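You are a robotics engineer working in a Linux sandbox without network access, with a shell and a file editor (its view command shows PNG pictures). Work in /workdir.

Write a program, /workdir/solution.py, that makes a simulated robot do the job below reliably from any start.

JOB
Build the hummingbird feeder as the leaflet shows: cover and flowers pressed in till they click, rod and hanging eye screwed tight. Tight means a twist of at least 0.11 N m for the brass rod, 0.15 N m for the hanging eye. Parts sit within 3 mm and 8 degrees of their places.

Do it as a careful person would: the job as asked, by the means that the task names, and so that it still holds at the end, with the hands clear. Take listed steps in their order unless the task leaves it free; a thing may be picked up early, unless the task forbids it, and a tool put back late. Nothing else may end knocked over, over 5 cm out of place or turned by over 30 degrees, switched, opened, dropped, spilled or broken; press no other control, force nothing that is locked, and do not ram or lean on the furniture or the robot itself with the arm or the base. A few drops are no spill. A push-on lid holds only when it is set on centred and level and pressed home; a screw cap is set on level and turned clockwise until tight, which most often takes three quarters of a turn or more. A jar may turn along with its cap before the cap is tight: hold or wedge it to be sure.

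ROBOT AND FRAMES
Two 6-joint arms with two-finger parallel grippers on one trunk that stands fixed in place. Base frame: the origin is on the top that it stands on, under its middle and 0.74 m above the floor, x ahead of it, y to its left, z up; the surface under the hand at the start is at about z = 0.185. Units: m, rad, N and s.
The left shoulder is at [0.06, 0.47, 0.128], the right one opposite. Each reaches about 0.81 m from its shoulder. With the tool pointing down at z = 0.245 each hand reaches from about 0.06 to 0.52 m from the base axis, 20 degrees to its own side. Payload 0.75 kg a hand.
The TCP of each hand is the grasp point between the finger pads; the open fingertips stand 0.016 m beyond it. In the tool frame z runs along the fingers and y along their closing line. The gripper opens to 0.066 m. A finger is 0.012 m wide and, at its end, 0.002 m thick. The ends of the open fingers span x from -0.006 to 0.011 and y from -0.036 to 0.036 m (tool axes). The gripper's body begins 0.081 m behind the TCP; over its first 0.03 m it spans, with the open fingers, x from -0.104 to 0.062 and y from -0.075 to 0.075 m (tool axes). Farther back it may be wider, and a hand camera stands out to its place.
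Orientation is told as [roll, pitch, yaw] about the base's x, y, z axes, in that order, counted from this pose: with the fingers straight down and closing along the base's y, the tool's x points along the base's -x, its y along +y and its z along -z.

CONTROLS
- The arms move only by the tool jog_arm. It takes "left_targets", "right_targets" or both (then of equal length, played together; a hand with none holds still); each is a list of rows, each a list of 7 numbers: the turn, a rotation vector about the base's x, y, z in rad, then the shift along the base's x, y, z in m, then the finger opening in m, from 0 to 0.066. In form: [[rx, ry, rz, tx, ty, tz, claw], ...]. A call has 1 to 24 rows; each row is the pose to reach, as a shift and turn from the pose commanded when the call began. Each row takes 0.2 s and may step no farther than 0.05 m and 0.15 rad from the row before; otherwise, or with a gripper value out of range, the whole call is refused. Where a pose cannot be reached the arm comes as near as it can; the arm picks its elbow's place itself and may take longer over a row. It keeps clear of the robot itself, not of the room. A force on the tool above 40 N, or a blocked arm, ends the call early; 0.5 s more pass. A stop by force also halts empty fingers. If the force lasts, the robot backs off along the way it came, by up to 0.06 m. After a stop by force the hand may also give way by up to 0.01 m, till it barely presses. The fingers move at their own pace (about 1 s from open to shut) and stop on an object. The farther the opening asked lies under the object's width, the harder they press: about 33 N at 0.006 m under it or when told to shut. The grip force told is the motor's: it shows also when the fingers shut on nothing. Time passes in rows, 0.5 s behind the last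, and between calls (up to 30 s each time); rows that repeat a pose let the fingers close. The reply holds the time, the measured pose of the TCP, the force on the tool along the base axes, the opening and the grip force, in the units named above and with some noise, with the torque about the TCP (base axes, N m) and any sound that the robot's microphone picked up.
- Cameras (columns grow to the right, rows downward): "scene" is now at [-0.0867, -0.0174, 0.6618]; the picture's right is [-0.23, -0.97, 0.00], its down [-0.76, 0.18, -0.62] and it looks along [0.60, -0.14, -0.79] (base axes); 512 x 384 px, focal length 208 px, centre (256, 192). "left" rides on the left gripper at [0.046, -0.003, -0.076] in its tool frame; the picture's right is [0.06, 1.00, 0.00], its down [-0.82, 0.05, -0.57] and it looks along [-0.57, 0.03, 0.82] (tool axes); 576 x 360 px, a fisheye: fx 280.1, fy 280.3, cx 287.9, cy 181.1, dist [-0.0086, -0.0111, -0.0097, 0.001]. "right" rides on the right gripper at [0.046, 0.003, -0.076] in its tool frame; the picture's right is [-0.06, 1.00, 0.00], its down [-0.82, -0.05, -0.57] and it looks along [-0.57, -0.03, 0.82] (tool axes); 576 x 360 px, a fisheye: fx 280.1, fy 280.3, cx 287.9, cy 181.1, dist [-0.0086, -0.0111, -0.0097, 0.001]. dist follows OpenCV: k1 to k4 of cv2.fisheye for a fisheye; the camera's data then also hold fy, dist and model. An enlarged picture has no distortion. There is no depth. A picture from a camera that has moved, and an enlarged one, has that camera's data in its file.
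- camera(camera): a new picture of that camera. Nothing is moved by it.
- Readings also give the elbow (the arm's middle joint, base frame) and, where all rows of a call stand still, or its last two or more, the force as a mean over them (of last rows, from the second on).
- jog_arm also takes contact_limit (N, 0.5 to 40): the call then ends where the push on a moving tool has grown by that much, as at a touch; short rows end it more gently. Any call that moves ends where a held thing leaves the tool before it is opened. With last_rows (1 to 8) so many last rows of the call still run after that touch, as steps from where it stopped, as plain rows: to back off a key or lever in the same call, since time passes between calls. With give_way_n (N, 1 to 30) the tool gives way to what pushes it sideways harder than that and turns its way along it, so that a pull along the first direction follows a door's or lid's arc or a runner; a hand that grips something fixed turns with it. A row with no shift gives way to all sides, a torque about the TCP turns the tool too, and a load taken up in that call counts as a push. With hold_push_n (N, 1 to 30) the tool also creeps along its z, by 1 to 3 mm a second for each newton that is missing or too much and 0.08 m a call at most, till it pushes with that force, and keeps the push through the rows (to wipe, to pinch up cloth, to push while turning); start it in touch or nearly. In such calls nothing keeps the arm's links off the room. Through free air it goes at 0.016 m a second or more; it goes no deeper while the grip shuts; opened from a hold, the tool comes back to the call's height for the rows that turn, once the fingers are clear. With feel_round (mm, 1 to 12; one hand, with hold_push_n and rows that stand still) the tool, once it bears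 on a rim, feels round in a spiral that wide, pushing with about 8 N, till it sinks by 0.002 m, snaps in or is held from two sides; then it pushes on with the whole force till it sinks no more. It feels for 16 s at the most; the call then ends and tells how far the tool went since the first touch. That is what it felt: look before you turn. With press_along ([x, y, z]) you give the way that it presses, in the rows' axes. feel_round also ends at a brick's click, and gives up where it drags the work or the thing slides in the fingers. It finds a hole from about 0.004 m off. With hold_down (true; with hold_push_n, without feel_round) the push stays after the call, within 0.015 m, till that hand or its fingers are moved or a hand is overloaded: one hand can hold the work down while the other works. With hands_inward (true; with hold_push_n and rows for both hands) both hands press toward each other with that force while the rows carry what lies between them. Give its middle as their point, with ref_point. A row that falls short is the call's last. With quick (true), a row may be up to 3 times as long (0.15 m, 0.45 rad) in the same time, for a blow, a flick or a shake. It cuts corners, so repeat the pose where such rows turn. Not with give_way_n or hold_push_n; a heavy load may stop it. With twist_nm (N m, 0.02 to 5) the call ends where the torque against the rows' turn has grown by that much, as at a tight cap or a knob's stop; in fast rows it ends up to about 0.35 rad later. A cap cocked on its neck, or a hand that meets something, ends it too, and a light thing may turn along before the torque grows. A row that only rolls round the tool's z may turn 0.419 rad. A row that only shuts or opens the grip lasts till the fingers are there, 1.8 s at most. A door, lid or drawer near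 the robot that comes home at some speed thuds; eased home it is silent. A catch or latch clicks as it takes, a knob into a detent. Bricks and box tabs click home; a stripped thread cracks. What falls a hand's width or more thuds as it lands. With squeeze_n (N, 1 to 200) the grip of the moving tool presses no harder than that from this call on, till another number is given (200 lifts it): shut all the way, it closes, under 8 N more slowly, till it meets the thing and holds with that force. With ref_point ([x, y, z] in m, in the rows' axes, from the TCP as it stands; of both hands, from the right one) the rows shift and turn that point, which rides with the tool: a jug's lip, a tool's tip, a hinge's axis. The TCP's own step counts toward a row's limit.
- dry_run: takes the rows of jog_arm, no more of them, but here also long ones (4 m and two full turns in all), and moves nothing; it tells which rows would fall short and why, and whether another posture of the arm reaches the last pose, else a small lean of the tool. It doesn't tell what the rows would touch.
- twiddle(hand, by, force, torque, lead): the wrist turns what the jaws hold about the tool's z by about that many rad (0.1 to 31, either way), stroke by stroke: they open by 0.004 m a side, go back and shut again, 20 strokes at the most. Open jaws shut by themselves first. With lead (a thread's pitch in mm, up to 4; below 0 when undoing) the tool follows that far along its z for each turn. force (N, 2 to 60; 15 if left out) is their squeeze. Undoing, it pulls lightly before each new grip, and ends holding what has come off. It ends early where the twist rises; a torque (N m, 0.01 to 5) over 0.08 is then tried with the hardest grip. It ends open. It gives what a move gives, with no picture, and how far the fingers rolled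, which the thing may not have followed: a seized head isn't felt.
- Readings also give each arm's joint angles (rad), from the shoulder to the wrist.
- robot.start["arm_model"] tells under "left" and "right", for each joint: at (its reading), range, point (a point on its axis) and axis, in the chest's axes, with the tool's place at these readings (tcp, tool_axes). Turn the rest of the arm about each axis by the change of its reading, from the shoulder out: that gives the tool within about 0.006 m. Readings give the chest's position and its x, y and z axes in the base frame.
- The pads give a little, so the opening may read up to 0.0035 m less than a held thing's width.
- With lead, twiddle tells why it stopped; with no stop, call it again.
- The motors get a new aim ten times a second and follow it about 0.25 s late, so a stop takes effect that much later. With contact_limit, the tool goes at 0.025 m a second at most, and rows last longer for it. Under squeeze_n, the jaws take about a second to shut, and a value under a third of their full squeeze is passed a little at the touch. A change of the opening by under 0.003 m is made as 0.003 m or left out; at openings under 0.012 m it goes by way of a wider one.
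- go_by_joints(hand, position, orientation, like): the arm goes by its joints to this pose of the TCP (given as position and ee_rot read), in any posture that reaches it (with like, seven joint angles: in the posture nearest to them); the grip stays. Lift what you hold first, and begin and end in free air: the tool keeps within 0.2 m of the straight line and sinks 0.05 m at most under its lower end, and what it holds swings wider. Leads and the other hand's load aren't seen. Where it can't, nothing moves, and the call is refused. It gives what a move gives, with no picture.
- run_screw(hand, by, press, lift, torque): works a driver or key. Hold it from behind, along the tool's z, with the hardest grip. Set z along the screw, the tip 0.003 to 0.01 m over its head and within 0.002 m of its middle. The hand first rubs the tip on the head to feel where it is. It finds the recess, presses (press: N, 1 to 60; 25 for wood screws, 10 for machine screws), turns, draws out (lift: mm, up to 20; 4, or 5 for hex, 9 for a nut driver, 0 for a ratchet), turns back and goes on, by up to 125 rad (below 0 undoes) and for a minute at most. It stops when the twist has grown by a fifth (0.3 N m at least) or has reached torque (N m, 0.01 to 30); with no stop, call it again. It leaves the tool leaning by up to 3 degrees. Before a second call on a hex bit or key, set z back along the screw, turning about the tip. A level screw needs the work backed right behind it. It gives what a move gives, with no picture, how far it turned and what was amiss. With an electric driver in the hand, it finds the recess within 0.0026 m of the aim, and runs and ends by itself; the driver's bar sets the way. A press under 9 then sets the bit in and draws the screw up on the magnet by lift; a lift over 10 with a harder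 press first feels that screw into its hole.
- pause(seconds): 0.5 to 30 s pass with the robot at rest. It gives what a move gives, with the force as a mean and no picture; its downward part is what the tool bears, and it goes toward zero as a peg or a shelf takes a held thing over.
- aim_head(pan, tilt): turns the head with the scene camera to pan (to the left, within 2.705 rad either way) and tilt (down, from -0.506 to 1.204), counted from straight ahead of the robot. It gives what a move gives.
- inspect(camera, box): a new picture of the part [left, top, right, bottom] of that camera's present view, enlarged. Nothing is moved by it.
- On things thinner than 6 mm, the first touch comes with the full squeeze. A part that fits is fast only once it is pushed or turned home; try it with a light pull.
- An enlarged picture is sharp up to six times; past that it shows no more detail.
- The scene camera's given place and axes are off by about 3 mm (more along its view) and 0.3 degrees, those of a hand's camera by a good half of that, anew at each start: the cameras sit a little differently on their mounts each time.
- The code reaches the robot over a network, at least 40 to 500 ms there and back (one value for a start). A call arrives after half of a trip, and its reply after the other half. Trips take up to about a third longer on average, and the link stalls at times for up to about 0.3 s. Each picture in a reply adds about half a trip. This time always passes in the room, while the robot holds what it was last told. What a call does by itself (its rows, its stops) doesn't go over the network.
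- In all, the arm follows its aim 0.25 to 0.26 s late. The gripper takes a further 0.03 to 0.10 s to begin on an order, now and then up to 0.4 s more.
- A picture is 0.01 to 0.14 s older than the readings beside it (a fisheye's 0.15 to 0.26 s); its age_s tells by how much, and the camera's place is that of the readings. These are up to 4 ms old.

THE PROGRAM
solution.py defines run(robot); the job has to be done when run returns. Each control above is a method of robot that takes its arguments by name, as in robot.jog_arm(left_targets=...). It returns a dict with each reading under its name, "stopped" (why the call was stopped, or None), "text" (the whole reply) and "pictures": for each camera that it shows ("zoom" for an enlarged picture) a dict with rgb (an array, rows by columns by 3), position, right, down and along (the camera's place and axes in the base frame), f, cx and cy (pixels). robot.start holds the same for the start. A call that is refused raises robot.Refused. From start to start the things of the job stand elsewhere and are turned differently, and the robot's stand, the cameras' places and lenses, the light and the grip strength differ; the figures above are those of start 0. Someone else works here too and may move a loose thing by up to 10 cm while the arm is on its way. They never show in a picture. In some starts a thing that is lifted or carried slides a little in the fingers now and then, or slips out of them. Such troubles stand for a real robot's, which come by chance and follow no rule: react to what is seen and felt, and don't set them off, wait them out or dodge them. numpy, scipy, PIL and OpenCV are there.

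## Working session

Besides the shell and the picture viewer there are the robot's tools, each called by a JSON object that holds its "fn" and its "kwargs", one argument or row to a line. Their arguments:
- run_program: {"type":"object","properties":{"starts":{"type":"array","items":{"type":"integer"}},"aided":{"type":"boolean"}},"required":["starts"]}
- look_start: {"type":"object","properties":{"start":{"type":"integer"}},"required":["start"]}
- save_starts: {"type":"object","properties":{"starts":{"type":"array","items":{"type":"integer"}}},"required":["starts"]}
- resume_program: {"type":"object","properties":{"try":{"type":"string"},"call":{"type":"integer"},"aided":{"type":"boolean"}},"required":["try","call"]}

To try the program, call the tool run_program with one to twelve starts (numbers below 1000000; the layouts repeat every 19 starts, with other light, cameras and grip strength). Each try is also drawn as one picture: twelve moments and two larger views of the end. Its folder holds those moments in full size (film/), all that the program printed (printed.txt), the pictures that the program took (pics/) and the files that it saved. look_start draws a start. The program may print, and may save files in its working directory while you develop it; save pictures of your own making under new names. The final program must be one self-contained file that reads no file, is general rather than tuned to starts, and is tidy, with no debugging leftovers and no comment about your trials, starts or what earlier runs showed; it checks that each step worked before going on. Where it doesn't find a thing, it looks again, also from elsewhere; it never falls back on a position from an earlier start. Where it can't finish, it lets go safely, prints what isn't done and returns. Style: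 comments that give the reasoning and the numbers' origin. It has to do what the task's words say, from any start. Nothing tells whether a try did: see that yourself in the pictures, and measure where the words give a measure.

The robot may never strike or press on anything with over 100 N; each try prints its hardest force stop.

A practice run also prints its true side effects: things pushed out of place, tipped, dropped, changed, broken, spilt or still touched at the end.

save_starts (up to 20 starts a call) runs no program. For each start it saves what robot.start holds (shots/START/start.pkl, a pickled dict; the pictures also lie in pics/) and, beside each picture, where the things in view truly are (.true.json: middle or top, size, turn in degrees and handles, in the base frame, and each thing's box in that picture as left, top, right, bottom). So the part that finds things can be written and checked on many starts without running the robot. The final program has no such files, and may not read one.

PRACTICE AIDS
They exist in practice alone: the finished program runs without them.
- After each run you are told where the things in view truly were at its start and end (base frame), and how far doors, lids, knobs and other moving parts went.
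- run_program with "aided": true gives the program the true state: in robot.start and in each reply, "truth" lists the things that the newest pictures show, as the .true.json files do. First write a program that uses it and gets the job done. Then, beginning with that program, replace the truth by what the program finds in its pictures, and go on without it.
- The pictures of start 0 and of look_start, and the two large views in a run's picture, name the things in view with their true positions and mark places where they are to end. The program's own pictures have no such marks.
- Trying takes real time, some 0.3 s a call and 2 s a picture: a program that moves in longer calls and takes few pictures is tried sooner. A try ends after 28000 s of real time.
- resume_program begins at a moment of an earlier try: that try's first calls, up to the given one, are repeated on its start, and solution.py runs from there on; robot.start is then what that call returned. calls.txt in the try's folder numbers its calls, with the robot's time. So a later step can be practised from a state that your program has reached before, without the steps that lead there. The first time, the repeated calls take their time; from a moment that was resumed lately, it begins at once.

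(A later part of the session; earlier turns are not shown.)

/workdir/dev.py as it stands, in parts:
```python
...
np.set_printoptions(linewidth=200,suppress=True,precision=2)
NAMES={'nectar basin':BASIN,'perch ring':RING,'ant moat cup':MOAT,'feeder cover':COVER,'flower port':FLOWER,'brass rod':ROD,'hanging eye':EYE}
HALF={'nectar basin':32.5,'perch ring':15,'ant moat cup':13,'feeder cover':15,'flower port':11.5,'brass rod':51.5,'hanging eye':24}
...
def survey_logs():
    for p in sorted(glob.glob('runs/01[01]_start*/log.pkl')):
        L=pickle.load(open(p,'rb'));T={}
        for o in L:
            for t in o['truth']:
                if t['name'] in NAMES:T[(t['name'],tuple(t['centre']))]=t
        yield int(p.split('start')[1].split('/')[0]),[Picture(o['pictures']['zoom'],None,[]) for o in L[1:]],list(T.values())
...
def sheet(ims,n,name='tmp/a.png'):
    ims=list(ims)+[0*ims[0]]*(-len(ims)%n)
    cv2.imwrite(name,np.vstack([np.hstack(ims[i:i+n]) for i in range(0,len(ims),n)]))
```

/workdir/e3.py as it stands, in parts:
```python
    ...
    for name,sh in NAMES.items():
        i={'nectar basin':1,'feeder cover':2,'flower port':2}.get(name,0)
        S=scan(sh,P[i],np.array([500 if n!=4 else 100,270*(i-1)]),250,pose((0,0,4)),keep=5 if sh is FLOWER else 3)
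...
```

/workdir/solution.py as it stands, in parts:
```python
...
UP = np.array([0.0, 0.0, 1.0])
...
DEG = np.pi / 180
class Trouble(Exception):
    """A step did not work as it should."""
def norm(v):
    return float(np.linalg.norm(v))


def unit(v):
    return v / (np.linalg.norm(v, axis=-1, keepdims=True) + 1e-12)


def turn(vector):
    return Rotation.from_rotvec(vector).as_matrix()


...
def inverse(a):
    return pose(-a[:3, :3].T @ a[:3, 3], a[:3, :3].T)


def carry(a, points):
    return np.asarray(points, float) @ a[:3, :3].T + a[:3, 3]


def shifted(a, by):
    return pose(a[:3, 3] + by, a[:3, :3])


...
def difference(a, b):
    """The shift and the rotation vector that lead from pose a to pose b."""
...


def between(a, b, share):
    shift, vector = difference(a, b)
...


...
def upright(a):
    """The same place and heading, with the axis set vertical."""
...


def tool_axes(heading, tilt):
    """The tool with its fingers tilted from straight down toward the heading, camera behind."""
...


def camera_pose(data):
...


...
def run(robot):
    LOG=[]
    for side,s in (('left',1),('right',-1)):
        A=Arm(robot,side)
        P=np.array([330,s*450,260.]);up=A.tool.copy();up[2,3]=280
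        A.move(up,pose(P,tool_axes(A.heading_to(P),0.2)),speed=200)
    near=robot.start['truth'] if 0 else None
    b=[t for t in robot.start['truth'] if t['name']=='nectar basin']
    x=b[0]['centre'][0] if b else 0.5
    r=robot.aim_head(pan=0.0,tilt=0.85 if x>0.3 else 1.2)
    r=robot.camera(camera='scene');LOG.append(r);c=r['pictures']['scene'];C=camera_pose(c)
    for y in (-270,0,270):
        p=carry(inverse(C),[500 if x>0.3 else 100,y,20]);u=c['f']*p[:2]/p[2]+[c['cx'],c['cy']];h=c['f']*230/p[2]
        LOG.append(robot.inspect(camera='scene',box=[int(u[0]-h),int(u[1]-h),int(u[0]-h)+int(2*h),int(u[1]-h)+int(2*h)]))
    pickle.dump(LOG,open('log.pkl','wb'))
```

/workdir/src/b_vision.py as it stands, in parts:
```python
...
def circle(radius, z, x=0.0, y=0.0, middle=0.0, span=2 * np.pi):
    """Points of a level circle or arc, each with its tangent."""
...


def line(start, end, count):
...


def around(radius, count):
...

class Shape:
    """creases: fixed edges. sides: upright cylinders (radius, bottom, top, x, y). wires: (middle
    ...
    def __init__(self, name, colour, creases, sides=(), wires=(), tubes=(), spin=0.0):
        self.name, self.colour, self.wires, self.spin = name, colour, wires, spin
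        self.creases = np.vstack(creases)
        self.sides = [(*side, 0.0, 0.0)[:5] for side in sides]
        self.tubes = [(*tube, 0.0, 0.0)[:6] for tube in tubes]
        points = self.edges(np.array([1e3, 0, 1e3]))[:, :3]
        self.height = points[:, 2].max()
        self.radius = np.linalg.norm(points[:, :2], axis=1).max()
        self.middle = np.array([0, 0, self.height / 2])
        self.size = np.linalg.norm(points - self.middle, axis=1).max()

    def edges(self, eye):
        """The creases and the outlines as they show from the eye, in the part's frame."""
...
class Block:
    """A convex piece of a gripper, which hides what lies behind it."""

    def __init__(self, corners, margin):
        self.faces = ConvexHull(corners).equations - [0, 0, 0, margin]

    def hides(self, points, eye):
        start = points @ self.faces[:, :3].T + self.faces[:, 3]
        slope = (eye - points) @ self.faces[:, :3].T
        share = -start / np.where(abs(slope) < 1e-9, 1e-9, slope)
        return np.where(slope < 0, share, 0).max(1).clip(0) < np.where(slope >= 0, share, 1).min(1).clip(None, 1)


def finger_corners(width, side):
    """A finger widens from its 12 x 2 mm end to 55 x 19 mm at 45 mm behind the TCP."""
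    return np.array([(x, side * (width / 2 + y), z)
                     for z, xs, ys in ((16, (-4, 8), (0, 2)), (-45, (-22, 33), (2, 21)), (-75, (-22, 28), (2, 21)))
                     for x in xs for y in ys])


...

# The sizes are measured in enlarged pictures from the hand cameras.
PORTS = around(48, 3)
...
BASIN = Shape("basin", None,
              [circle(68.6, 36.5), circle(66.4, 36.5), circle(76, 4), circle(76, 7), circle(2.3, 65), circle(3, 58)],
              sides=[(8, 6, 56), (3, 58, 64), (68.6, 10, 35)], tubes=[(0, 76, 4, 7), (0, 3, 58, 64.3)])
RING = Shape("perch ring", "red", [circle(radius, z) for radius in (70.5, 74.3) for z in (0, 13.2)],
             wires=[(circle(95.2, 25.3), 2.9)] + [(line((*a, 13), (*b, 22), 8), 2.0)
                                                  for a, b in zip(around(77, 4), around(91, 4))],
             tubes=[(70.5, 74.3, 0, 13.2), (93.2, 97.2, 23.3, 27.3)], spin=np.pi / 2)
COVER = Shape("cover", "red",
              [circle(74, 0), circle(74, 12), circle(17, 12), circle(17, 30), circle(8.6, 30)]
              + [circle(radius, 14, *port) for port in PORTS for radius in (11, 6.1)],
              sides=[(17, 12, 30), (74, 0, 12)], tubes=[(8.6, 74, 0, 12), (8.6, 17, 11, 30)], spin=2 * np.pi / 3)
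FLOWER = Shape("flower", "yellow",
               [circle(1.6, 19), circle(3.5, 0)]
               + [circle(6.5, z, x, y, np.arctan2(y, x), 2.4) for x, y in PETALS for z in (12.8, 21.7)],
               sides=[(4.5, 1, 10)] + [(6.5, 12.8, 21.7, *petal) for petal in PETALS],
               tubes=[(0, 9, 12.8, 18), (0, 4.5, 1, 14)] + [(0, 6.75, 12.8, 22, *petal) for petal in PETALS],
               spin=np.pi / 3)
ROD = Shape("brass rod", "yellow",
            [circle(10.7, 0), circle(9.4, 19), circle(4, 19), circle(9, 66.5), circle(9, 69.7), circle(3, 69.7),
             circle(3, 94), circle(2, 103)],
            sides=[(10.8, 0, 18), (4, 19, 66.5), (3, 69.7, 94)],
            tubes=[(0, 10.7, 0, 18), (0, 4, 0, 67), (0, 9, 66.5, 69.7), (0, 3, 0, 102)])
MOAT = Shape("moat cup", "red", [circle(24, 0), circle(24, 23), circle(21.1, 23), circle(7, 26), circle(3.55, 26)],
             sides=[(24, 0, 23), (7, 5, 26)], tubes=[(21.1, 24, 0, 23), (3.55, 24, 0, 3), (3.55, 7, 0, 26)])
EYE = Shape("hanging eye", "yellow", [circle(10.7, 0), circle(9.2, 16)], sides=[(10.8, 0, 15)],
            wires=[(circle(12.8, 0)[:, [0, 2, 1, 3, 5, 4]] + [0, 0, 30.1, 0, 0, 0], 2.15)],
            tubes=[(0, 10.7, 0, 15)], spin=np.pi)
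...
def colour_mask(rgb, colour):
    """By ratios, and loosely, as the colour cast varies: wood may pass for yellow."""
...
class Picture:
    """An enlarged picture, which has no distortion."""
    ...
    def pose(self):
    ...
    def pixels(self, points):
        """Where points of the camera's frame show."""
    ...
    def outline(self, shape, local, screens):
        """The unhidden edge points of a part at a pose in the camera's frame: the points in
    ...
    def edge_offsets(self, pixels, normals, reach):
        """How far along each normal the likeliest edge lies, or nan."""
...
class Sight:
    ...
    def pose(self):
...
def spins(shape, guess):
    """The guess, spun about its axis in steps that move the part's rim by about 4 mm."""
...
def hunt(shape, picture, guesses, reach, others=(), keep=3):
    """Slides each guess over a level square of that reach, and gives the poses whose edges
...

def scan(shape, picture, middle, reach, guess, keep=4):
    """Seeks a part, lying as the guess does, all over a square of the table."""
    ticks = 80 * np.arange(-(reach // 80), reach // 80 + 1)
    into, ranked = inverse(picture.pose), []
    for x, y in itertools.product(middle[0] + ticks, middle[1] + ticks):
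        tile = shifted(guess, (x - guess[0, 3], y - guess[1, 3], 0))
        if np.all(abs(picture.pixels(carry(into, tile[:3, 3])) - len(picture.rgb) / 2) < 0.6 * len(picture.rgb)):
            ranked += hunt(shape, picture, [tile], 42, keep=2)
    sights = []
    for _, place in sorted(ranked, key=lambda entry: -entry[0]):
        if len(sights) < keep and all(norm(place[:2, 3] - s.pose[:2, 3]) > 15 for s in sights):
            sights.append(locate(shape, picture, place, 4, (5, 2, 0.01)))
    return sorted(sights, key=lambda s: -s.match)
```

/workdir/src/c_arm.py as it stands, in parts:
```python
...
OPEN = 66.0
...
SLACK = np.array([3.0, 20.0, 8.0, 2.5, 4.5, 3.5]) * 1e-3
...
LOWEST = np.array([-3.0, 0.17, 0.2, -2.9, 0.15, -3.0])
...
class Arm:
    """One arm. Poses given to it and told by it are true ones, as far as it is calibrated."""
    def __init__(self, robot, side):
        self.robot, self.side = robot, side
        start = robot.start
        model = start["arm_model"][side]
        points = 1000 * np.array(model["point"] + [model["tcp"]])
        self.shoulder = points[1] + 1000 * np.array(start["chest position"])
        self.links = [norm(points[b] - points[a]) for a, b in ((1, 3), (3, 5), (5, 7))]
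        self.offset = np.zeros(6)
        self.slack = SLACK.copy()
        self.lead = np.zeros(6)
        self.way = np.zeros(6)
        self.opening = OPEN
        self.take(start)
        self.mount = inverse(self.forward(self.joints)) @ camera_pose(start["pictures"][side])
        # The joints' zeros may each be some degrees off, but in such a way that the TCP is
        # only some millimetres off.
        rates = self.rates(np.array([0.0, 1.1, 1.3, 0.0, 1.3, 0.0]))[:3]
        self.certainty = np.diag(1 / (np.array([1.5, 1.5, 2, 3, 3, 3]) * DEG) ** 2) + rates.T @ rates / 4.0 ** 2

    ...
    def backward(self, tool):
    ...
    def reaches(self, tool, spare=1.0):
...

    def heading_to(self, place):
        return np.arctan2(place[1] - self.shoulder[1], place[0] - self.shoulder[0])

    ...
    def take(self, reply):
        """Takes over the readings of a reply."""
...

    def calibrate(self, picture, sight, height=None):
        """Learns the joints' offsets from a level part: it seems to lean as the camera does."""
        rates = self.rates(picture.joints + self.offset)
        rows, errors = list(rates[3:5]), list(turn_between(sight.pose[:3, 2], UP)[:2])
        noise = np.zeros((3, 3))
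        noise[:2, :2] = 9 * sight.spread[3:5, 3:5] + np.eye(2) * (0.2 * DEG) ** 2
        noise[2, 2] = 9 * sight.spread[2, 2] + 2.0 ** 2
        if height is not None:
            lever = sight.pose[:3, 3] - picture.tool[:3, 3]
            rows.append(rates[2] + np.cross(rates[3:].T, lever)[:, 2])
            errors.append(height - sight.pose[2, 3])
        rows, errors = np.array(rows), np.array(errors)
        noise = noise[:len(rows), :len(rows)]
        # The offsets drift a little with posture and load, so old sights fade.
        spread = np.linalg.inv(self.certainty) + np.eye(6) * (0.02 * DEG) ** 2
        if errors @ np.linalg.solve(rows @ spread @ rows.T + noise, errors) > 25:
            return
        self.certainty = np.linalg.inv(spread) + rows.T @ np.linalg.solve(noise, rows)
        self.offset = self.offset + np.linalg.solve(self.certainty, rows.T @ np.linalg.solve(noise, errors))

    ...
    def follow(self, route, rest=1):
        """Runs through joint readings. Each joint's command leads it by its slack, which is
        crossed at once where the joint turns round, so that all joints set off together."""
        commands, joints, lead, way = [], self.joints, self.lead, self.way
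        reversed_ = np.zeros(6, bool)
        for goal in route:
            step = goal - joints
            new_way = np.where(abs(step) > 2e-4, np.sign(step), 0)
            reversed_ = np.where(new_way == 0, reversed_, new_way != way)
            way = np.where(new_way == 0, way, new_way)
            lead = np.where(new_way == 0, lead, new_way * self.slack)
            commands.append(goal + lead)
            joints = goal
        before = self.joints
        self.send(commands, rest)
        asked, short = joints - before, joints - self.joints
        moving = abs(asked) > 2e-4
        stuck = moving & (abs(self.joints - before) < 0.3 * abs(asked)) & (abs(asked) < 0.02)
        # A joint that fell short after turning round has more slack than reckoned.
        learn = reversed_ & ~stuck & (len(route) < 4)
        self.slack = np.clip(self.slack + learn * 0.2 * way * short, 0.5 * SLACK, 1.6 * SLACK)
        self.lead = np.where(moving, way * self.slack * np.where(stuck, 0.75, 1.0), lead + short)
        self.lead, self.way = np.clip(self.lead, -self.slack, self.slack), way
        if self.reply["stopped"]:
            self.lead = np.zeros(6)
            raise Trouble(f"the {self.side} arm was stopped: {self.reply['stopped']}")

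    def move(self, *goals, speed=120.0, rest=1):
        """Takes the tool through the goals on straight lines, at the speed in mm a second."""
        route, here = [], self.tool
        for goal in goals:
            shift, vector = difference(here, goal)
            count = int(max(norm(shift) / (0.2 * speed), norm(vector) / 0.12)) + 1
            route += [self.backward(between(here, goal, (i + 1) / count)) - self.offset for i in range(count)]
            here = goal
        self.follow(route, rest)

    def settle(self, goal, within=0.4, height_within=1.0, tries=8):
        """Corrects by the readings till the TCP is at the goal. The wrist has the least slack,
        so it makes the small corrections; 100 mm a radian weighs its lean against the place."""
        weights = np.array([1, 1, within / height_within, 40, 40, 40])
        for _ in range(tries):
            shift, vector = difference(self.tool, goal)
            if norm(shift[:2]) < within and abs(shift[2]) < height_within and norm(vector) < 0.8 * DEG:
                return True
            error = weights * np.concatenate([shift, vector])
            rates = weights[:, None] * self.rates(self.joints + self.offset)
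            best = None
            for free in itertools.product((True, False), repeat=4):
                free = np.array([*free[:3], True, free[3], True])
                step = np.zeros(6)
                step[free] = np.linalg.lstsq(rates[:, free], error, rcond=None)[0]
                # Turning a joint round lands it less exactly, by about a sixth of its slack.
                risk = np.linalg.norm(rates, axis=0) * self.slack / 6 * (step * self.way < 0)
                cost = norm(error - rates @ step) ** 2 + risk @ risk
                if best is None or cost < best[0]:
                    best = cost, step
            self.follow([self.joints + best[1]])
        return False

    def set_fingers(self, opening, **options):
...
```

```bash
cd /workdir && python3 - <<'E'
p='src/b_vision.py';t=open(p).read()
t=t.replace('''def scan(shape, picture, middle, reach, guess, keep=4):
    """Seeks a part, lying as the guess does, all over a square of the table."""''','''def scan(shape, picture, middle, reach, guesses, keep=4):
    """Seeks a part all over a square of the table, lying as one of the guesses at the origin."""''')
t=t.replace('''        tile = shifted(guess, (x - guess[0, 3], y - guess[1, 3], 0))
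        if np.all(abs(picture.pixels(carry(into, tile[:3, 3])) - len(picture.rgb) / 2) < 0.6 * len(picture.rgb)):
            ranked += hunt(shape, picture, [tile], 42, keep=2)''','''        if np.all(abs(picture.pixels(carry(into, (x, y, 0))) - len(picture.rgb) / 2) < 0.6 * len(picture.rgb)):
            ranked += hunt(shape, picture, [shifted(guess, (x, y, 0)) for guess in guesses], 42, keep=2)''')
t=t.replace('''        points = self.edges(np.array([1e3, 0, 1e3]))[:, :3]
''','''        self.points = points = self.edges(np.array([1e3, 0, 1e3]))[:, :3]
''')
t=t.replace('''    """A convex piece of a gripper, which hides what lies behind it."""

    def __init__(self, corners, margin):
        self.faces = ConvexHull(corners).equations - [0, 0, 0, margin]
''','''    """A convex body, such as a piece of a gripper."""

    def __init__(self, corners, margin=0.0):
        hull = ConvexHull(corners)
        self.corners = corners[hull.vertices]
        self.faces = np.unique(hull.equations.round(6), axis=0) - [0, 0, 0, margin]

    def gap(self, points):
        """The distance to the nearest point; beside an edge it is reckoned a little short."""
        return (points @ self.faces[:, :3].T + self.faces[:, 3]).max(1).min(initial=1e3)
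''')
a=t.index('def finger_corners');b=t.index('# The sizes are measured')
t=t[:a]+'''def gripper_blocks(width, margin=0.0):
    """Both fingers, each widening from 12 x 2 mm at its end to 55 x 19 mm, and the body."""
    sections = (16, (-4, 8), (0, 2)), (-45, (-22, 33), (2, 21)), (-75, (-22, 28), (2, 21))
    fingers = [[(x, side * (width / 2 + y), z) for z, xs, ys in sections for x in xs for y in ys] for side in (1, -1)]
    body = list(itertools.product((-104, 62), (-75, 75), (-81, -180)))
    return [Block(np.array(corners, float), margin) for corners in (*fingers, body)]


'''+t[b:]
open(p,'w').write(t)
p='src/c_arm.py';t=open(p).read()
t=t.replace('''        self.opening = OPEN
        self.take(start)''','''        self.opening = OPEN
        self.held, self.grip = None, None
        self.take(start)''')
t=t.replace('''        # A joint that fell short after turning round has more slack than reckoned.
        learn = reversed_ & ~stuck & (len(route) < 4)
        self.slack = np.clip(self.slack + learn * 0.2 * way * short, 0.5 * SLACK, 1.6 * SLACK)
''','')
t=t.replace('''        reversed_ = np.zeros(6, bool)
''','').replace('''            reversed_ = np.where(new_way == 0, reversed_, new_way != way)
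''','')
t=t.replace('def settle(self, goal, within=0.4, height_within=1.0, tries=8):','def settle(self, goal, within=0.6, height_within=1.2, tries=6):').replace('norm(vector) < 0.8 * DEG','norm(vector) < 1.5 * DEG')
open(p,'w').write(t)
E
cat > src/d_bench.py <<'E'


# ----------------------------------------------------------------------------------------------
# The bench: what lies where, how to look at it, and how to move and grip among it.
# ----------------------------------------------------------------------------------------------

# For each part: the width that the fingers shut on, and how high above its foot their ends are.
HOLDS = {BASIN: (16, 34), RING: (6, 16), COVER: (34, 16), FLOWER: (27, 14.3), ROD: (22, 9), MOAT: (48, 8), EYE: (22, 3)}
SURE = 0.62  # Parts match by 0.7 to 0.95, other things by under 0.6.


class Part:
    def __init__(self, shape, place):
        self.shape, self.pose = shape, place

    @property
    def place(self):
        return self.pose[:3, 3]

    @property
    def middle(self):
        return carry(self.pose, self.shape.middle)


def backed(tool, by):
    return shifted(tool, -by * tool[:3, 2])


def spun(a, angle):
    return a @ pose(axes=turn(UP * angle))


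def holds(shape):
    """Ways to hold a part: a cost, and the tool's pose in the part's frame."""
    for tilt in np.arange(0, 61, 7.5) * DEG:
        # The lowest corner of a fingertip is 16 mm beyond the TCP and 8 mm toward the camera.
        height = HOLDS[shape][1] + 16 * np.cos(tilt) + 8 * np.sin(tilt)
        for degrees in range(0, 360, 15):
            a = degrees * DEG
            if shape is RING and degrees % 90 == 45 and tilt < 0.3:
                for side in (1, -1):
                    yield tilt, pose((95.2 * np.cos(a), 95.2 * np.sin(a), height), tool_axes(a + side * np.pi / 2, tilt))
            elif shape is not RING and not (shape is EYE and degrees % 180):
                # Between its petals a flower has two of them on each finger, and can't rock.
                yield tilt + 0.5 * (shape is FLOWER and degrees % 60 != 0), pose((0, 0, height), tool_axes(a, tilt))


class Bench:
    def __init__(self, robot):
        self.robot = robot
        self.left, self.right = self.arms = Arm(robot, "left"), Arm(robot, "right")
        self.head = robot.start["pictures"]["scene"]
        self.parts = []
        self.near_edge = -1e3

    # ---- Looking ----

    def zoom(self, arm, point, radius):
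        """An enlarged picture round a point, by an arm's camera or, with None, by the head's."""
        data = self.robot.start["pictures"][arm.side] if arm else self.head
        local = carry(inverse(arm.tool @ arm.mount if arm else camera_pose(data)), point)
        angle, wide = np.arccos(local[2] / norm(local)), np.arctan(radius / norm(local))
        # A fisheye's pixels go with the angle off its axis, a plain camera's with the tangent.
        off, half = (angle, wide) if arm else (np.tan(min(angle, 1.3)), wide / np.cos(min(angle, 1.0)) ** 1.5)
        size = np.array(np.shape(data["rgb"])[1::-1])
        side = int(np.clip(2 * data["f"] * half, 96, size.min()))
        corner = np.clip([data["cx"], data["cy"]] + data["f"] * off * unit(local[:2]) - side / 2, 0, size - side)
        box = [int(v) + extra for extra in (0, side) for v in corner]
        data = self.robot.inspect(camera=arm.side if arm else "scene", box=box)["pictures"]["zoom"]
        picture = Picture(data, arm, [])
        if arm:
            arm.note(picture.joints)
            picture.screens = [(block, arm.mount) for block in gripper_blocks(arm.width, 1.5)[:2]]
        else:
            picture.screens = [(block, inverse(hand.tool) @ picture.pose)
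                               for hand in self.arms for block in gripper_blocks(hand.width, 5)]
        return picture

    def beside(self, part):
        return [(other.shape, other.pose) for other in self.parts
                if other is not part and norm(other.place - part.place) < 200]

    def aim_head(self, point):
        way = point - camera_pose(self.head)[:3, 3]
        self.robot.aim_head(pan=float(np.clip(np.arctan2(way[1], way[0] + 300), -1, 1)),
                            tilt=float(min(np.arctan2(-way[2], norm(way[:2])), 1.2)))
        self.head = self.robot.camera(camera="scene")["pictures"]["scene"]

    def survey(self):
        """Finds all parts. The red ones show even in the wide picture, and tell where to look."""
        self.aim_head(np.array([350.0, 0, 0]))
        camera = camera_pose(self.head)
        rows, columns = np.nonzero(colour_mask(np.asarray(self.head["rgb"]), "red"))
        rays = np.c_[columns - self.head["cx"], rows - self.head["cy"], np.full(len(rows), self.head["f"])] @ camera[:3, :3].T
        rays = rays[rays[:, 2] < -1]
        spots = camera[:3, 3] + rays * ((15 - camera[2, 3]) / rays[:, 2:])
        spots = spots[(abs(spots[:, 0] - 300) < 450) & (abs(spots[:, 1]) < 550)]
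        middle = np.array([np.median(spots[:, 0]) + 70, 0, 0])
        self.aim_head(middle)
        pictures = [self.zoom(None, middle + (0, y, 0), 210) for y in (-270, 0, 270)]
        for shape in (RING, COVER, BASIN, MOAT, ROD, FLOWER, EYE):
            guesses = spins(shape, pose((0, 0, 4)))[::2 if shape is EYE else 99]
            sights = [sight for picture, y in zip(pictures, (-270, 0, 270))
                      for sight in scan(shape, picture, middle + (0, y, 0), 250, guesses, 4 if shape is FLOWER else 2)]
            wanted = 3 if shape is FLOWER else 1
            for sight in sorted(sights, key=lambda s: -s.match * s.shown ** 0.2):
                if wanted and sight.match > SURE and all(norm(p.place - sight.pose[:3, 3]) > 24 for p in self.parts):
                    self.parts.append(Part(shape, upright(sight.pose)))
                    wanted -= 1
        self.near_edge = min(part.place[0] for part in self.parts) - 120

    def part(self, shape):
        return next(part for part in self.parts if part.shape is shape)

    def look(self, arm, part, reach=25.0, any_spin=True):
        """Measures a part that stands free, with a hand's camera."""
        picture = self.zoom(arm, part.middle, 1.1 * part.shape.size + reach)
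        rates = arm.rates(picture.joints)[3:5]
        lean = np.sqrt(np.trace(rates @ np.linalg.solve(arm.certainty, rates.T))) + 0.005
        sight = locate(part.shape, picture, part.pose, reach, (reach, 3 + 100 * lean, lean), self.beside(part), any_spin)
        if sight.match < SURE:
            return None
        if part.shape.radius > 50:
            arm.calibrate(picture, sight)
        part.pose = upright(sight.pose)
        return sight

    # ---- Moving ----

    def clearance(self, arm, tools, width, without=()):
        """The least gap between the gripper, with what it holds, and all else, over these poses."""
        blocks = gripper_blocks(width) + ([Block(carry(arm.grip, arm.held.shape.hull))] if arm.held else [])
        corners = np.vstack([block.corners for block in blocks])
        points = np.vstack([np.zeros((0, 3))] + [carry(part.pose, part.shape.points[::2]) for part in self.parts
                                                 if part is not arm.held and part not in without])
        head, least = camera_pose(self.head)[:3, 3], 1e3
        for tool in tools:
            local = carry(inverse(tool), points)
            x, _, z = carry(tool, corners).T
            # The leaflet stands under the head's line of sight to the near edge of the parts.
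            leaflet = x - self.near_edge - (head[0] - self.near_edge) * z / head[2]
            least = min(least, z.min(), leaflet[z < 290].min(initial=1e3), *(block.gap(local) for block in blocks))
        return least

    def travel(self, arm, goal, speed=170.0):
        """Goes up, across and down, no higher than it takes to pass 15 mm clear of everything."""
        start = arm.tool
        for height in min(start[2, 3], goal[2, 3]) + np.arange(0, 330, 15):
            ends = [arm.within_reach(shifted(end, UP * max(0, height - end[2, 3]))) for end in (start, goal)]
            across = np.linspace(*(arm.backward(end) for end in ends), 16)
            if self.clearance(arm, map(arm.forward, across), arm.width) > 15:
                break
        else:
            raise Trouble(f"the {arm.side} arm has no free way")
        arm.follow(arm.line(start, ends[0], speed) + arm.swing(*ends, speed) + arm.line(ends[1], goal, speed))

    def park(self, arm):
        """Out of the head's view and of the other arm's way."""
        place = arm.shoulder * (1, 0.96, 0) + (270, 0, 260)
        self.travel(arm, pose(place, tool_axes(arm.heading_to(place), 0.2)), 220)

    def view(self, arm, part, tilts=(0, 0.2, 0.4, 0.6, 0.8)):
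        """Takes a hand's camera to where it has the part in the open space before the fingers."""
        distance = max(140, 2.7 * part.shape.size)
        for further, aside, tilt in itertools.product((0, 40, 80), (0, 0.6, -0.6, 1.2, -1.2), tilts):
            axes = tool_axes(arm.heading_to(part.place) + aside, tilt)
            # 30 degrees off the tool's z, the part is about in the middle of the picture.
            local = arm.mount[:3, 3] + (distance + further) * np.array([-0.5, 0, 0.866])
            tool = pose(part.middle - axes @ local, axes)
            if arm.reaches(tool) and self.clearance(arm, [tool], arm.width) > 22:
                return self.travel(arm, tool)
        raise Trouble(f"the {arm.side} hand can't get to the {part.shape.name}")

    # ---- Gripping ----

    def placings(self, arm, seat, hold, rise):
        """The spins of a seat that the arm reaches with this hold, also from above, and their costs."""
        for angle in np.arange(0, 360, 15) * DEG:
            tool = spun(seat, angle) @ hold
            if arm.reaches(tool) and arm.reaches(shifted(tool, UP * rise), 0.5):
                yield arm.strain(tool), angle

    def plan_hold(self, arm, part, seat, rise):
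        width, options = HOLDS[part.shape][0] + 16, []
        for cost, hold in holds(part.shape):
            tool = part.pose @ hold
            if arm.reaches(tool):
                options.append((cost + arm.strain(tool), hold))
        best = (np.inf, None)
        for cost, hold in sorted(options, key=lambda option: option[0]):
            if cost < best[0]:
                cost += min(self.placings(arm, seat, hold, rise), default=(np.inf,))[0]
            tool = part.pose @ hold
            if cost < best[0] and self.clearance(arm, [tool, backed(tool, 20)], width, [part]) > 3:
                best = cost, hold
        if best[1] is None:
            raise Trouble(f"the {arm.side} hand has no way to hold the {part.shape.name}")
        return best[1]

    def grasp(self, arm, part, hold, back):
        width = HOLDS[part.shape][0]
        self.travel(arm, shifted(part.pose @ hold, UP * back))
        if not self.look(arm, part, 8, any_spin=False):
            raise Trouble(f"the {part.shape.name} isn't where it was")
        arm.opening = min(width + 18, OPEN)
        arm.settle(shifted(part.pose @ hold, UP * back), 1.5, 5, 2)
        arm.move(part.pose @ hold, speed=40)
        arm.settle(part.pose @ hold)
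        arm.held, arm.grip = part, inverse(arm.tool) @ part.pose
        arm.set_fingers(0)
E
python3 - <<'E'
p='/workdir/src/c_arm.py';t=open(p).read()
a=t.index('    def move(self');b=t.index('    def settle')
t=t[:a]+'''    def line(self, start, goal, speed):
        """The joint readings, row by row, of a straight line at the speed in mm a second."""
        shift, vector = difference(start, goal)
        count = int(np.ceil(max(norm(shift) / (0.2 * speed), norm(vector) / 0.12) - 1e-3))
        return [self.backward(between(start, goal, (i + 1) / count)) - self.offset for i in range(count)]

    def swing(self, start, goal, speed):
        """The same for a move in which all joints turn evenly."""
        count = max(len(self.line(start, goal, speed)), 1)
        return list(np.linspace(self.backward(start), self.backward(goal), count + 1)[1:] - self.offset)

    def move(self, goal, speed=120.0):
        self.follow(self.line(self.tool, goal, speed) or [self.joints])

'''+t[b:]
t=t.replace('''    def heading_to(''','''    def strain(self, tool):
        """A cost for a stretched elbow and a rolled wrist, which make small moves inexact."""
        joints = self.backward(tool)
        return 2 * max(0, 0.8 - joints[2]) ** 2 + 0.3 * joints[3] ** 2 + 0.08 * joints[5] ** 2

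    def within_reach(self, tool):
        """The pose, drawn toward the shoulder as far as needed."""
        for _ in range(60):
            if self.backward(tool)[2] > LOWEST[2] + 0.1:
                break
            tool = shifted(tool, 5 * unit((self.shoulder - tool[:3, 3]) * (1, 1, 0)))
        return tool

    def heading_to(''')
t=t.replace('''    def calibrate(''','''    def note(self, joints):
        """At rest the joints creep toward their commands."""
        self.lead = np.clip(self.lead + self.joints - joints, -self.slack, self.slack)
        self.joints = joints

    def calibrate(''')
open(p,'w').write(t)
p='/workdir/src/b_vision.py';t=open(p).read()
t=t.replace('''        self.middle = np.array([0, 0, self.height / 2])
''','''        self.middle = np.array([0, 0, self.height / 2])
        self.hull = np.array([(x, y, z) for x, y in around(1.04 * self.radius, 12) for z in (0, self.height)])
''')
open(p,'w').write(t)
E
cat > src/debug.py <<'E'


import pickle, os, sys, time, base64
np.set_printoptions(linewidth=200, suppress=True, precision=1)
NAMES = {'nectar basin': BASIN, 'perch ring': RING, 'ant moat cup': MOAT, 'feeder cover': COVER, 'flower port': FLOWER, 'brass rod': ROD, 'hanging eye': EYE}
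HALF = {'nectar basin': 32.5, 'perch ring': 15, 'ant moat cup': 13, 'feeder cover': 15, 'flower port': 11.5, 'brass rod': 51.5, 'hanging eye': 24}
SHAPES = {s.name: s for s in NAMES.values()}
Shape.__reduce__ = lambda self: (shape_named, (self.name,))
def shape_named(name): return SHAPES[name]


class Spy:
    def __init__(self, robot):
        self.r, self.start, self.Refused, self.n, self.truth, self.log = robot, robot.start, robot.Refused, 0, [], []
    def __getattr__(self, name):
        def call(**k):
            self.n += 1
            r = getattr(self.r, name)(**k)
            if 'truth' in r and r['pictures']: self.truth = r['truth']
            self.log.append((self.n, name, k, {a: b for a, b in r.items() if a not in ('pictures',)}))
            extra = [l for l in r['text'].split('\n') if not l.startswith(('t:', 'left_', 'right_', 'chest', 'head pan', 'left joints', 'right joints', 'taken'))]
            if (extra and not r['pictures']) or r['stopped']: print(f'   [{self.n}] {name}', r['stopped'], extra)
            return r
        return call
    def tell(self, *names):
        for t in self.truth:
            if t['name'] in NAMES and (not names or NAMES[t['name']] in names):
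                print('   true', t['name'], (np.array(t['centre']) * 1000 - [0, 0, HALF[t['name']]]), 'yaw', t.get('yaw'), 'tilt', t.get('tilt'))


SPY = None
def draw(sight, tag=''):
    pic = sight.picture; im = pic.rgb[..., ::-1].copy()
    p, u, n = pic.outline(sight.shape, sight.local, pic.screens); ok = pic.holds(u); u, n = u[ok], n[ok]
    if len(u):
        for a, b in zip(u, pic.edge_offsets(u, n, 2)): cv2.circle(im, tuple((a * 16).astype(int)), 18, (0, 255, 0) if abs(b) < 1 else (255, 0, 0), -1, cv2.LINE_AA, 4)
    im = np.ascontiguousarray(im[::-1, ::-1] if pic.arm else im)
    cv2.putText(im, f'{SPY.n} {sight.match:.2f} {sight.shown:.2f}', (5, 25), 0, 0.8, (255, 255, 255), 2)
    cv2.imwrite(f'fit_{SPY.n:03d}_{sight.shape.name.split()[-1]}{tag}.jpg', im)

_locate = locate
def locate(shape, picture, guess, reach, doubt, *a, **k):
    s = _locate(shape, picture, guess, reach, doubt, *a, **k)
    if SPY and sys._getframe(1).f_code.co_name != 'scan':
        draw(s); sh, v = difference(guess, s.pose)
        print(f' [{SPY.n}] {sys._getframe(1).f_code.co_name} {shape.name} by {picture.arm.side if picture.arm else "head"} m{s.match:.2f} s{s.shown:.2f} at', s.pose[:3, 3], 'moved', sh, np.degrees(v))
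        SPY.log.append((SPY.n, 'sight', shape.name, dict(jpg=cv2.imencode('.png', picture.rgb)[1], focal=picture.focal, centre=picture.centre, given=picture.given, camera=picture.pose, guess=guess, pose=s.pose, reach=reach, doubt=doubt, side=picture.arm and picture.arm.side, screens=[(b.faces, m) for b, m in picture.screens], others=[(o.name, p) for o, p in (a[0] if a else ())], match=s.match)))
    return s


def flat(o, seen):
    """State without classes, for a later resume."""
    if isinstance(o, Shape): return ('shape', o.name)
    if isinstance(o, Spy): return ('robot',)
    if isinstance(o, (Part, Arm, Bench)):
        if id(o) in seen: return ('ref', id(o))
        seen.add(id(o))
        return ('obj', id(o), type(o).__name__, {k: flat(v, seen) for k, v in vars(o).items()})
    if isinstance(o, (list, tuple)): return ('list', [flat(v, seen) for v in o])
    if isinstance(o, dict) and any(isinstance(k, (Part, Shape)) for k in o): return ('dict', [(flat(k, seen), flat(v, seen)) for k, v in o.items()])
    return ('raw', o)
def unflat(f, made):
    if f[0] == 'shape': return SHAPES[f[1]]
    if f[0] == 'robot': return SPY
    if f[0] == 'ref': return made[f[1]]
    if f[0] == 'obj':
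        o = made[f[1]] = object.__new__(globals()[f[2]])
        for k, v in f[3].items(): setattr(o, k, unflat(v, made))
        return o
    if f[0] == 'list': return [unflat(v, made) for v in f[1]]
    if f[0] == 'dict': return {unflat(k, made): unflat(v, made) for k, v in f[1]}
    return f[1]
def small(start):
    return {'pictures': {k: {a: (np.zeros(np.shape(b), np.uint8) if a == 'rgb' else b) for a, b in v.items()} for k, v in start['pictures'].items()}}
def checkpoint(job, tag):
    import zlib
    head = job.head; job.head = small({'pictures': {'s': head}})['pictures']['s']
    open(f'state_{tag}.bin', 'wb').write(zlib.compress(pickle.dumps((SPY.n, small(SPY.start), flat(job, set())))))
    job.head = head
    print(f'== {tag} at call {SPY.n}')
def restore(robot):
    import zlib
    global SPY
    SPY = Spy(robot)
    if not STATE: return None
    SPY.n, SPY.start, f = pickle.loads(zlib.decompress(base64.b64decode(STATE)))
    return unflat(f, {})
def run(robot):
    try:
        test(restore(robot))
    finally:
        pickle.dump(SPY.log, open('log.pkl', 'wb'))
E
cat > build.py <<'E'
"""build.py [extra src names...] [state=path]"""
import sys,glob,base64
args=[a for a in sys.argv[1:] if '=' not in a];st=[a[6:] for a in sys.argv[1:] if a.startswith('state=')]
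parts=sorted(glob.glob('src/[a-h]_*.py'))+['src/'+a+'.py' for a in args]
t=''.join(open(p).read() for p in parts)
if 'debug' in args: t+='\nSTATE=%r\n'%(base64.b64encode(open(st[0],'rb').read()) if st else None)
open('solution.py','w').write(t);compile(t,'solution.py','exec')
E
cat > src/t1.py <<'E'

def test(B):
    B=Bench(SPY)
    for arm in B.arms:
        arm.move(shifted(arm.tool,UP*(280-arm.tool[2,3])));B.park(arm)
    B.survey()
    for p in B.parts: print(p.shape.name,p.place)
    checkpoint(B,'survey')
    R=B.right;basin,ring=B.part(BASIN),B.part(RING)
    for p in (basin,ring):
        B.view(R,p);B.look(R,p);B.look(R,p,5);print(np.degrees(R.offset));SPY.tell(p.shape)
    seat=shifted(basin.pose,UP*7)
    hold=B.plan_hold(R,ring,seat,45);print(hold.round(2))
    B.grasp(R,ring,hold,35);print('width',R.width)
    R.move(shifted(R.tool,UP*40),60)
    ring.pose=R.tool@R.grip
    for cam in (R,None):
        pic=B.zoom(cam,ring.middle,120);s=locate(RING,pic,ring.pose,15,(10,10,.1));SPY.tell(RING)
    checkpoint(B,'ringheld')
E
python3 build.py debug t1
```

```text
(no output)
```

{"fn": "run_program", "kwargs": {
  "starts": [0],
  "aided": true
}}

```text
start 0: the program ran to its end; ended at 50 s after 26 calls; force stops 0; side effects: hum perch is still touched; picture: runs/012_start0/film.png
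truly, at the start (base frame, m): nectar basin middle [0.46, -0.089, 0.033], turned -67.0 degrees; perch ring middle [0.421, -0.327, 0.02], turned 91.0 degrees; ant moat cup middle [0.585, -0.264, 0.018], turned 91.0 degrees; feeder cover middle [0.431, 0.142, 0.02], turned 90.0 degrees; flower port middle [0.591, 0.084, 0.019], turned 90.0 degrees; flower port middle [0.591, 0.144, 0.019], turned 90.0 degrees; flower port middle [0.624, 0.245, 0.017], turned -80.0 degrees; brass rod middle [0.589, -0.336, 0.057], turned 91.0 degrees; hanging eye middle [0.59, -0.396, 0.029], turned 91.0 degrees; breakfast plate middle [0.255, -0.83, 0.196], turned 180.0 degrees; berry bowl middle [0.295, -1.035, 0.208], turned 180.0 degrees
truly, at the end (base frame, m): nectar basin middle [0.46, -0.089, 0.033], turned -67.0 degrees; perch ring middle [0.415, -0.327, 0.061], turned 96.0 degrees; ant moat cup middle [0.585, -0.264, 0.018], turned 91.0 degrees; feeder cover middle [0.431, 0.142, 0.02], turned 90.0 degrees; flower port middle [0.591, 0.084, 0.019], turned 90.0 degrees; flower port middle [0.591, 0.144, 0.019], turned 90.0 degrees; flower port middle [0.624, 0.245, 0.017], turned -80.0 degrees; brass rod middle [0.589, -0.336, 0.057], turned 91.0 degrees; hanging eye middle [0.59, -0.396, 0.029], turned 91.0 degrees; perch tray middle [0.471, -0.326, 0.007], turned 91.0 degrees; feeder leaflet middle [0.18, -0.06, 0.133], turned 90.0 degrees; flower tray middle [0.471, 0.143, 0.009], turned 90.0 degrees
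perch ring [ 417.3 -327.9   13.8]
cover [433.5 140.    8.1]
basin [460.3 -91.9   4.4]
moat cup [ 593.1 -271.2    2. ]
brass rod [ 596.2 -343.9    3.6]
flower [601.6  81.2   4.1]
flower [601.7 142.    3.9]
flower [633.2 244.    4. ]
hanging eye [ 596.4 -404.4    3.7]
== survey at call 11
 [13] look basin by right m0.61 s0.87 at [454.2 -79.5   2.7] moved [-6.1 12.4 -1.7] [2.8 0.6 0.3]
 [14] look basin by right m0.20 s0.89 at [455.4 -85.9   3.7] moved [-4.9  6.  -0.7] [0.9 0.5 0. ]
[0. 0. 0. 0. 0. 0.]
   true nectar basin [460.  -89.    0.5] yaw -67.0 tilt 0
 [16] look perch ring by right m0.92 s0.85 at [ 416.7 -311.9    9.8] moved [-0.6 16.  -4.1] [ 3.9  0.2 -0.1]
 [17] look perch ring by right m0.93 s0.85 at [ 416.7 -326.8    8.6] moved [-0.1  0.2  0.3] [0.1 0.  0. ]
[ 1.4 -0.5 -0.7 -3.7  1.4 -0.1]
   true perch ring [ 421. -327.    5.] yaw 91.0 tilt 0
[[ -0.7   0.7   0.  -67.3]
 [  0.7   0.7   0.  -67.3]
 [  0.    0.   -1.   32. ]
 [  0.    0.    0.    1. ]]
 [19] look perch ring by right m0.86 s0.68 at [ 415.2 -328.4    6.4] moved [-1.6 -1.3 -2.1] [ 0.1 -0.2  0.7]
width 5.7
 [25] test perch ring by right m0.88 s0.47 at [ 410.  -329.5   47.4] moved [-8.5 -1.3 -0.3] [-0.1  0.2  4.6]
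   true perch ring [ 414. -327.   46.] yaw 96.0 tilt 0
 [26] test perch ring by head m0.82 s0.95 at [ 411.1 -328.    55. ] moved [-7.4  0.2  7.3] [-0.2 -0.1  4.6]
   true perch ring [ 415. -327.   46.] yaw 96.0 tilt 0
== ringheld at call 26
```

```bash
cd /workdir && cat > sh.py <<'E'
"""sh.py run pattern... : contact sheet of fit pictures"""
import sys,glob,cv2,numpy as np
run=glob.glob(f'runs/{sys.argv[1]}*')[0];size=int(sys.argv[2]);fs=[]
for p in sys.argv[3:] or ['']:
    fs+=sorted(glob.glob(f'{run}/fit_{p}*.jpg')) or sorted(glob.glob(f'{run}/pics/{p}*.png')) or sorted(glob.glob(f'{run}/film/{p}*'))
ims=[cv2.imread(f) for f in fs];ims=[cv2.copyMakeBorder(i,0,max(0,i.shape[1]-i.shape[0]),0,0,0) for i in ims];ims=[cv2.resize(i,(size,size),interpolation=cv2.INTER_AREA) for i in ims]
n=min(len(ims),1800//size);ims+=[0*ims[0]]*(-len(ims)%n)
cv2.imwrite('tmp/a.png',np.vstack([np.hstack(ims[i:i+n]) for i in range(0,len(ims),n)]))
E
python3 sh.py 012 576 013 016 019 025 026; cat runs/012_start0/calls.txt | tr '\n' ';'
```

```text
1 1.7 s jog_arm;2 4.1 s jog_arm;3 5.4 s jog_arm;4 8.2 s jog_arm;5 9.6 s aim_head;6 9.8 s camera;7 11.4 s aim_head;8 11.6 s camera;9 12.1 s inspect;10 12.4 s inspect;11 12.8 s inspect;12 33.3 s jog_arm;13 33.6 s inspect;14 34.2 s inspect;15 37.0 s jog_arm;16 37.3 s inspect;17 38.0 s inspect;18 40.4 s jog_arm;19 40.6 s inspect;20 42.1 s jog_arm;21 44.1 s jog_arm;22 45.2 s jog_arm;23 47.0 s jog_arm;24 48.8 s jog_arm;25 49.1 s inspect;26 49.7 s inspect;
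```

View /workdir/tmp/a.png

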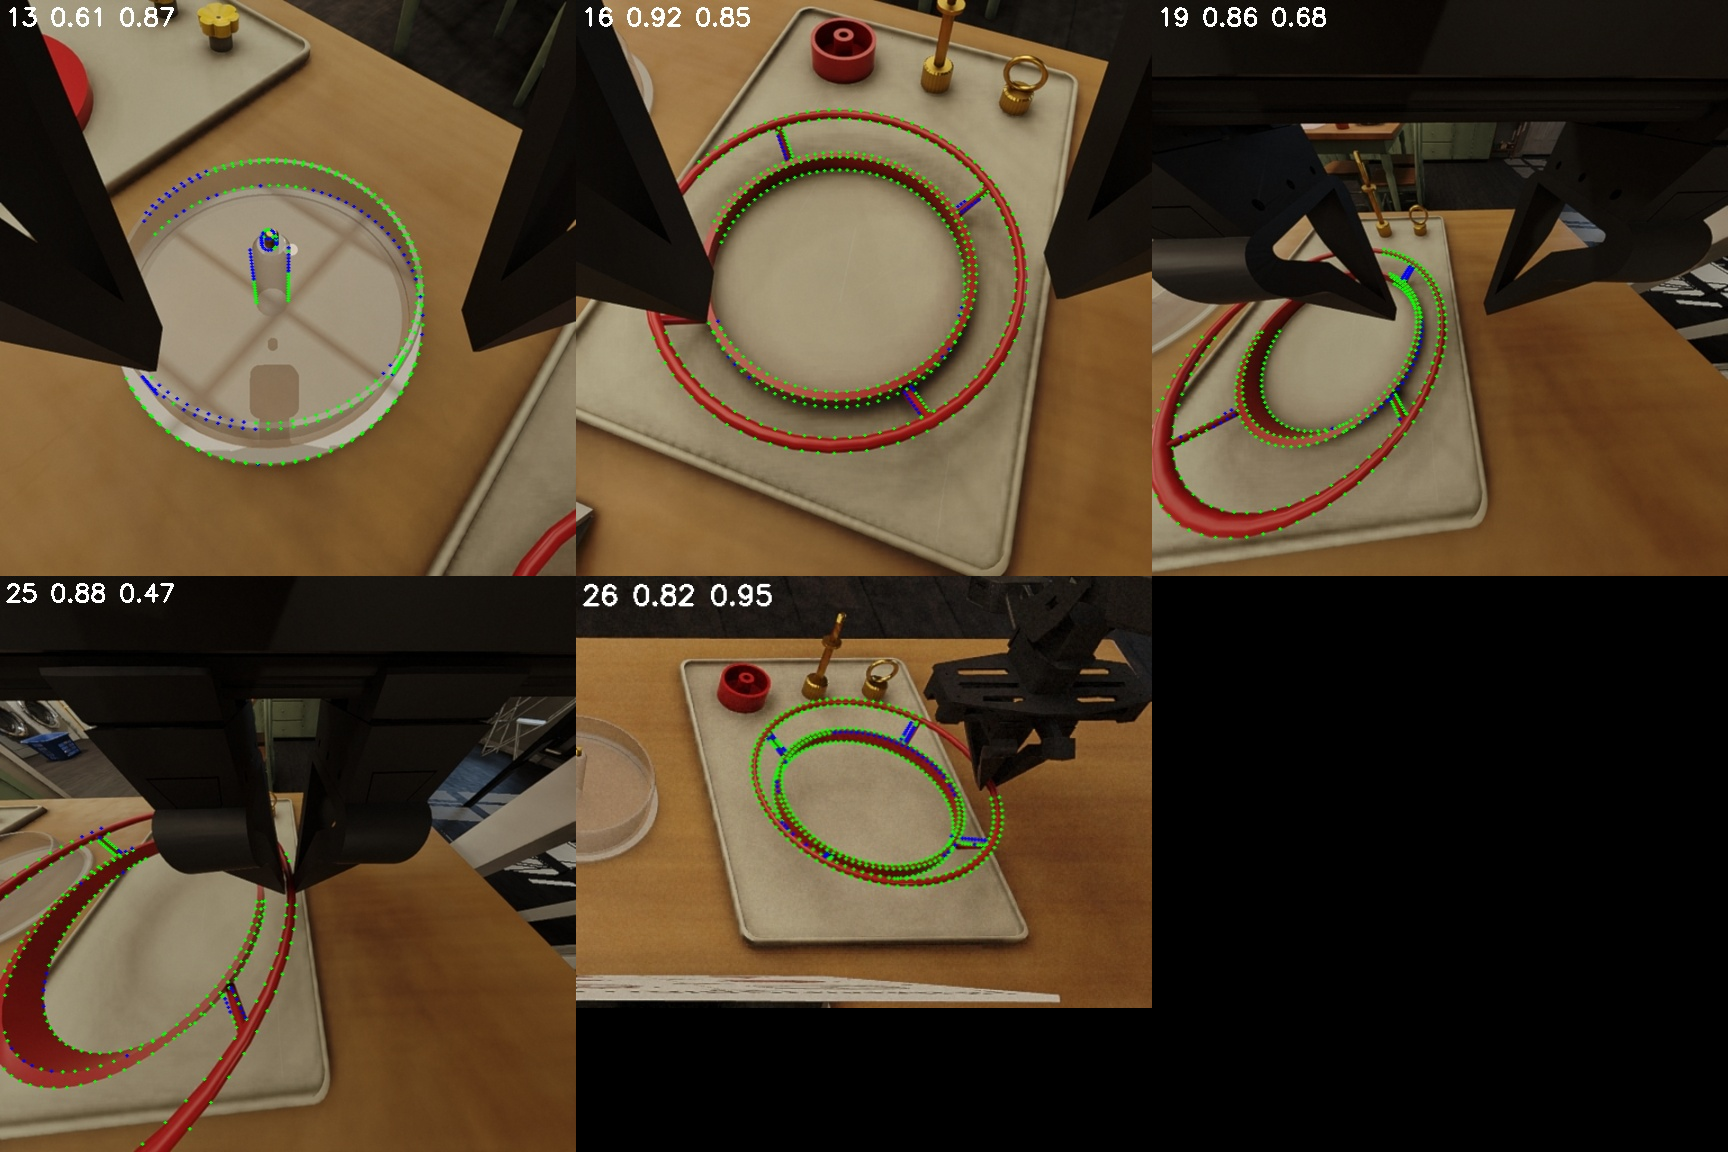

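```bash
cd /workdir && python3 - <<'E'
from dev import *
LOG=pickle.load(open('runs/005_start6/log.pkl','rb'))
Z=[o['pictures']['zoom'] for o in LOG if 'zoom' in o['pictures']]
def en(im):
    g=im.astype('f');b=cv2.GaussianBlur(g,(0,0),6);return np.clip(b*0.8+(g-b)*4,0,255).astype('u1')
ims=[cv2.resize(en(Z[i]['rgb'][::-1,::-1,::-1])[120:540,80:500],(840,840),interpolation=cv2.INTER_CUBIC) for i in (12,13)]
sheet(ims,2)
print(cv2.imread('runs/012_start0/pics/009_zoom.png').shape)
for n,P,T in survey_logs(): print([(t['name'],t.get('size')) for t in T]);break
E
```

```text
[ WARN:0@0.710] global loadsave.cpp:275 findDecoder imread_('runs/012_start0/pics/009_zoom.png'): can't open/read file: check file path/integrity
Traceback (most recent call last):
  File "<stdin>", line 8, in <module>
AttributeError: 'NoneType' object has no attribute 'shape'
```

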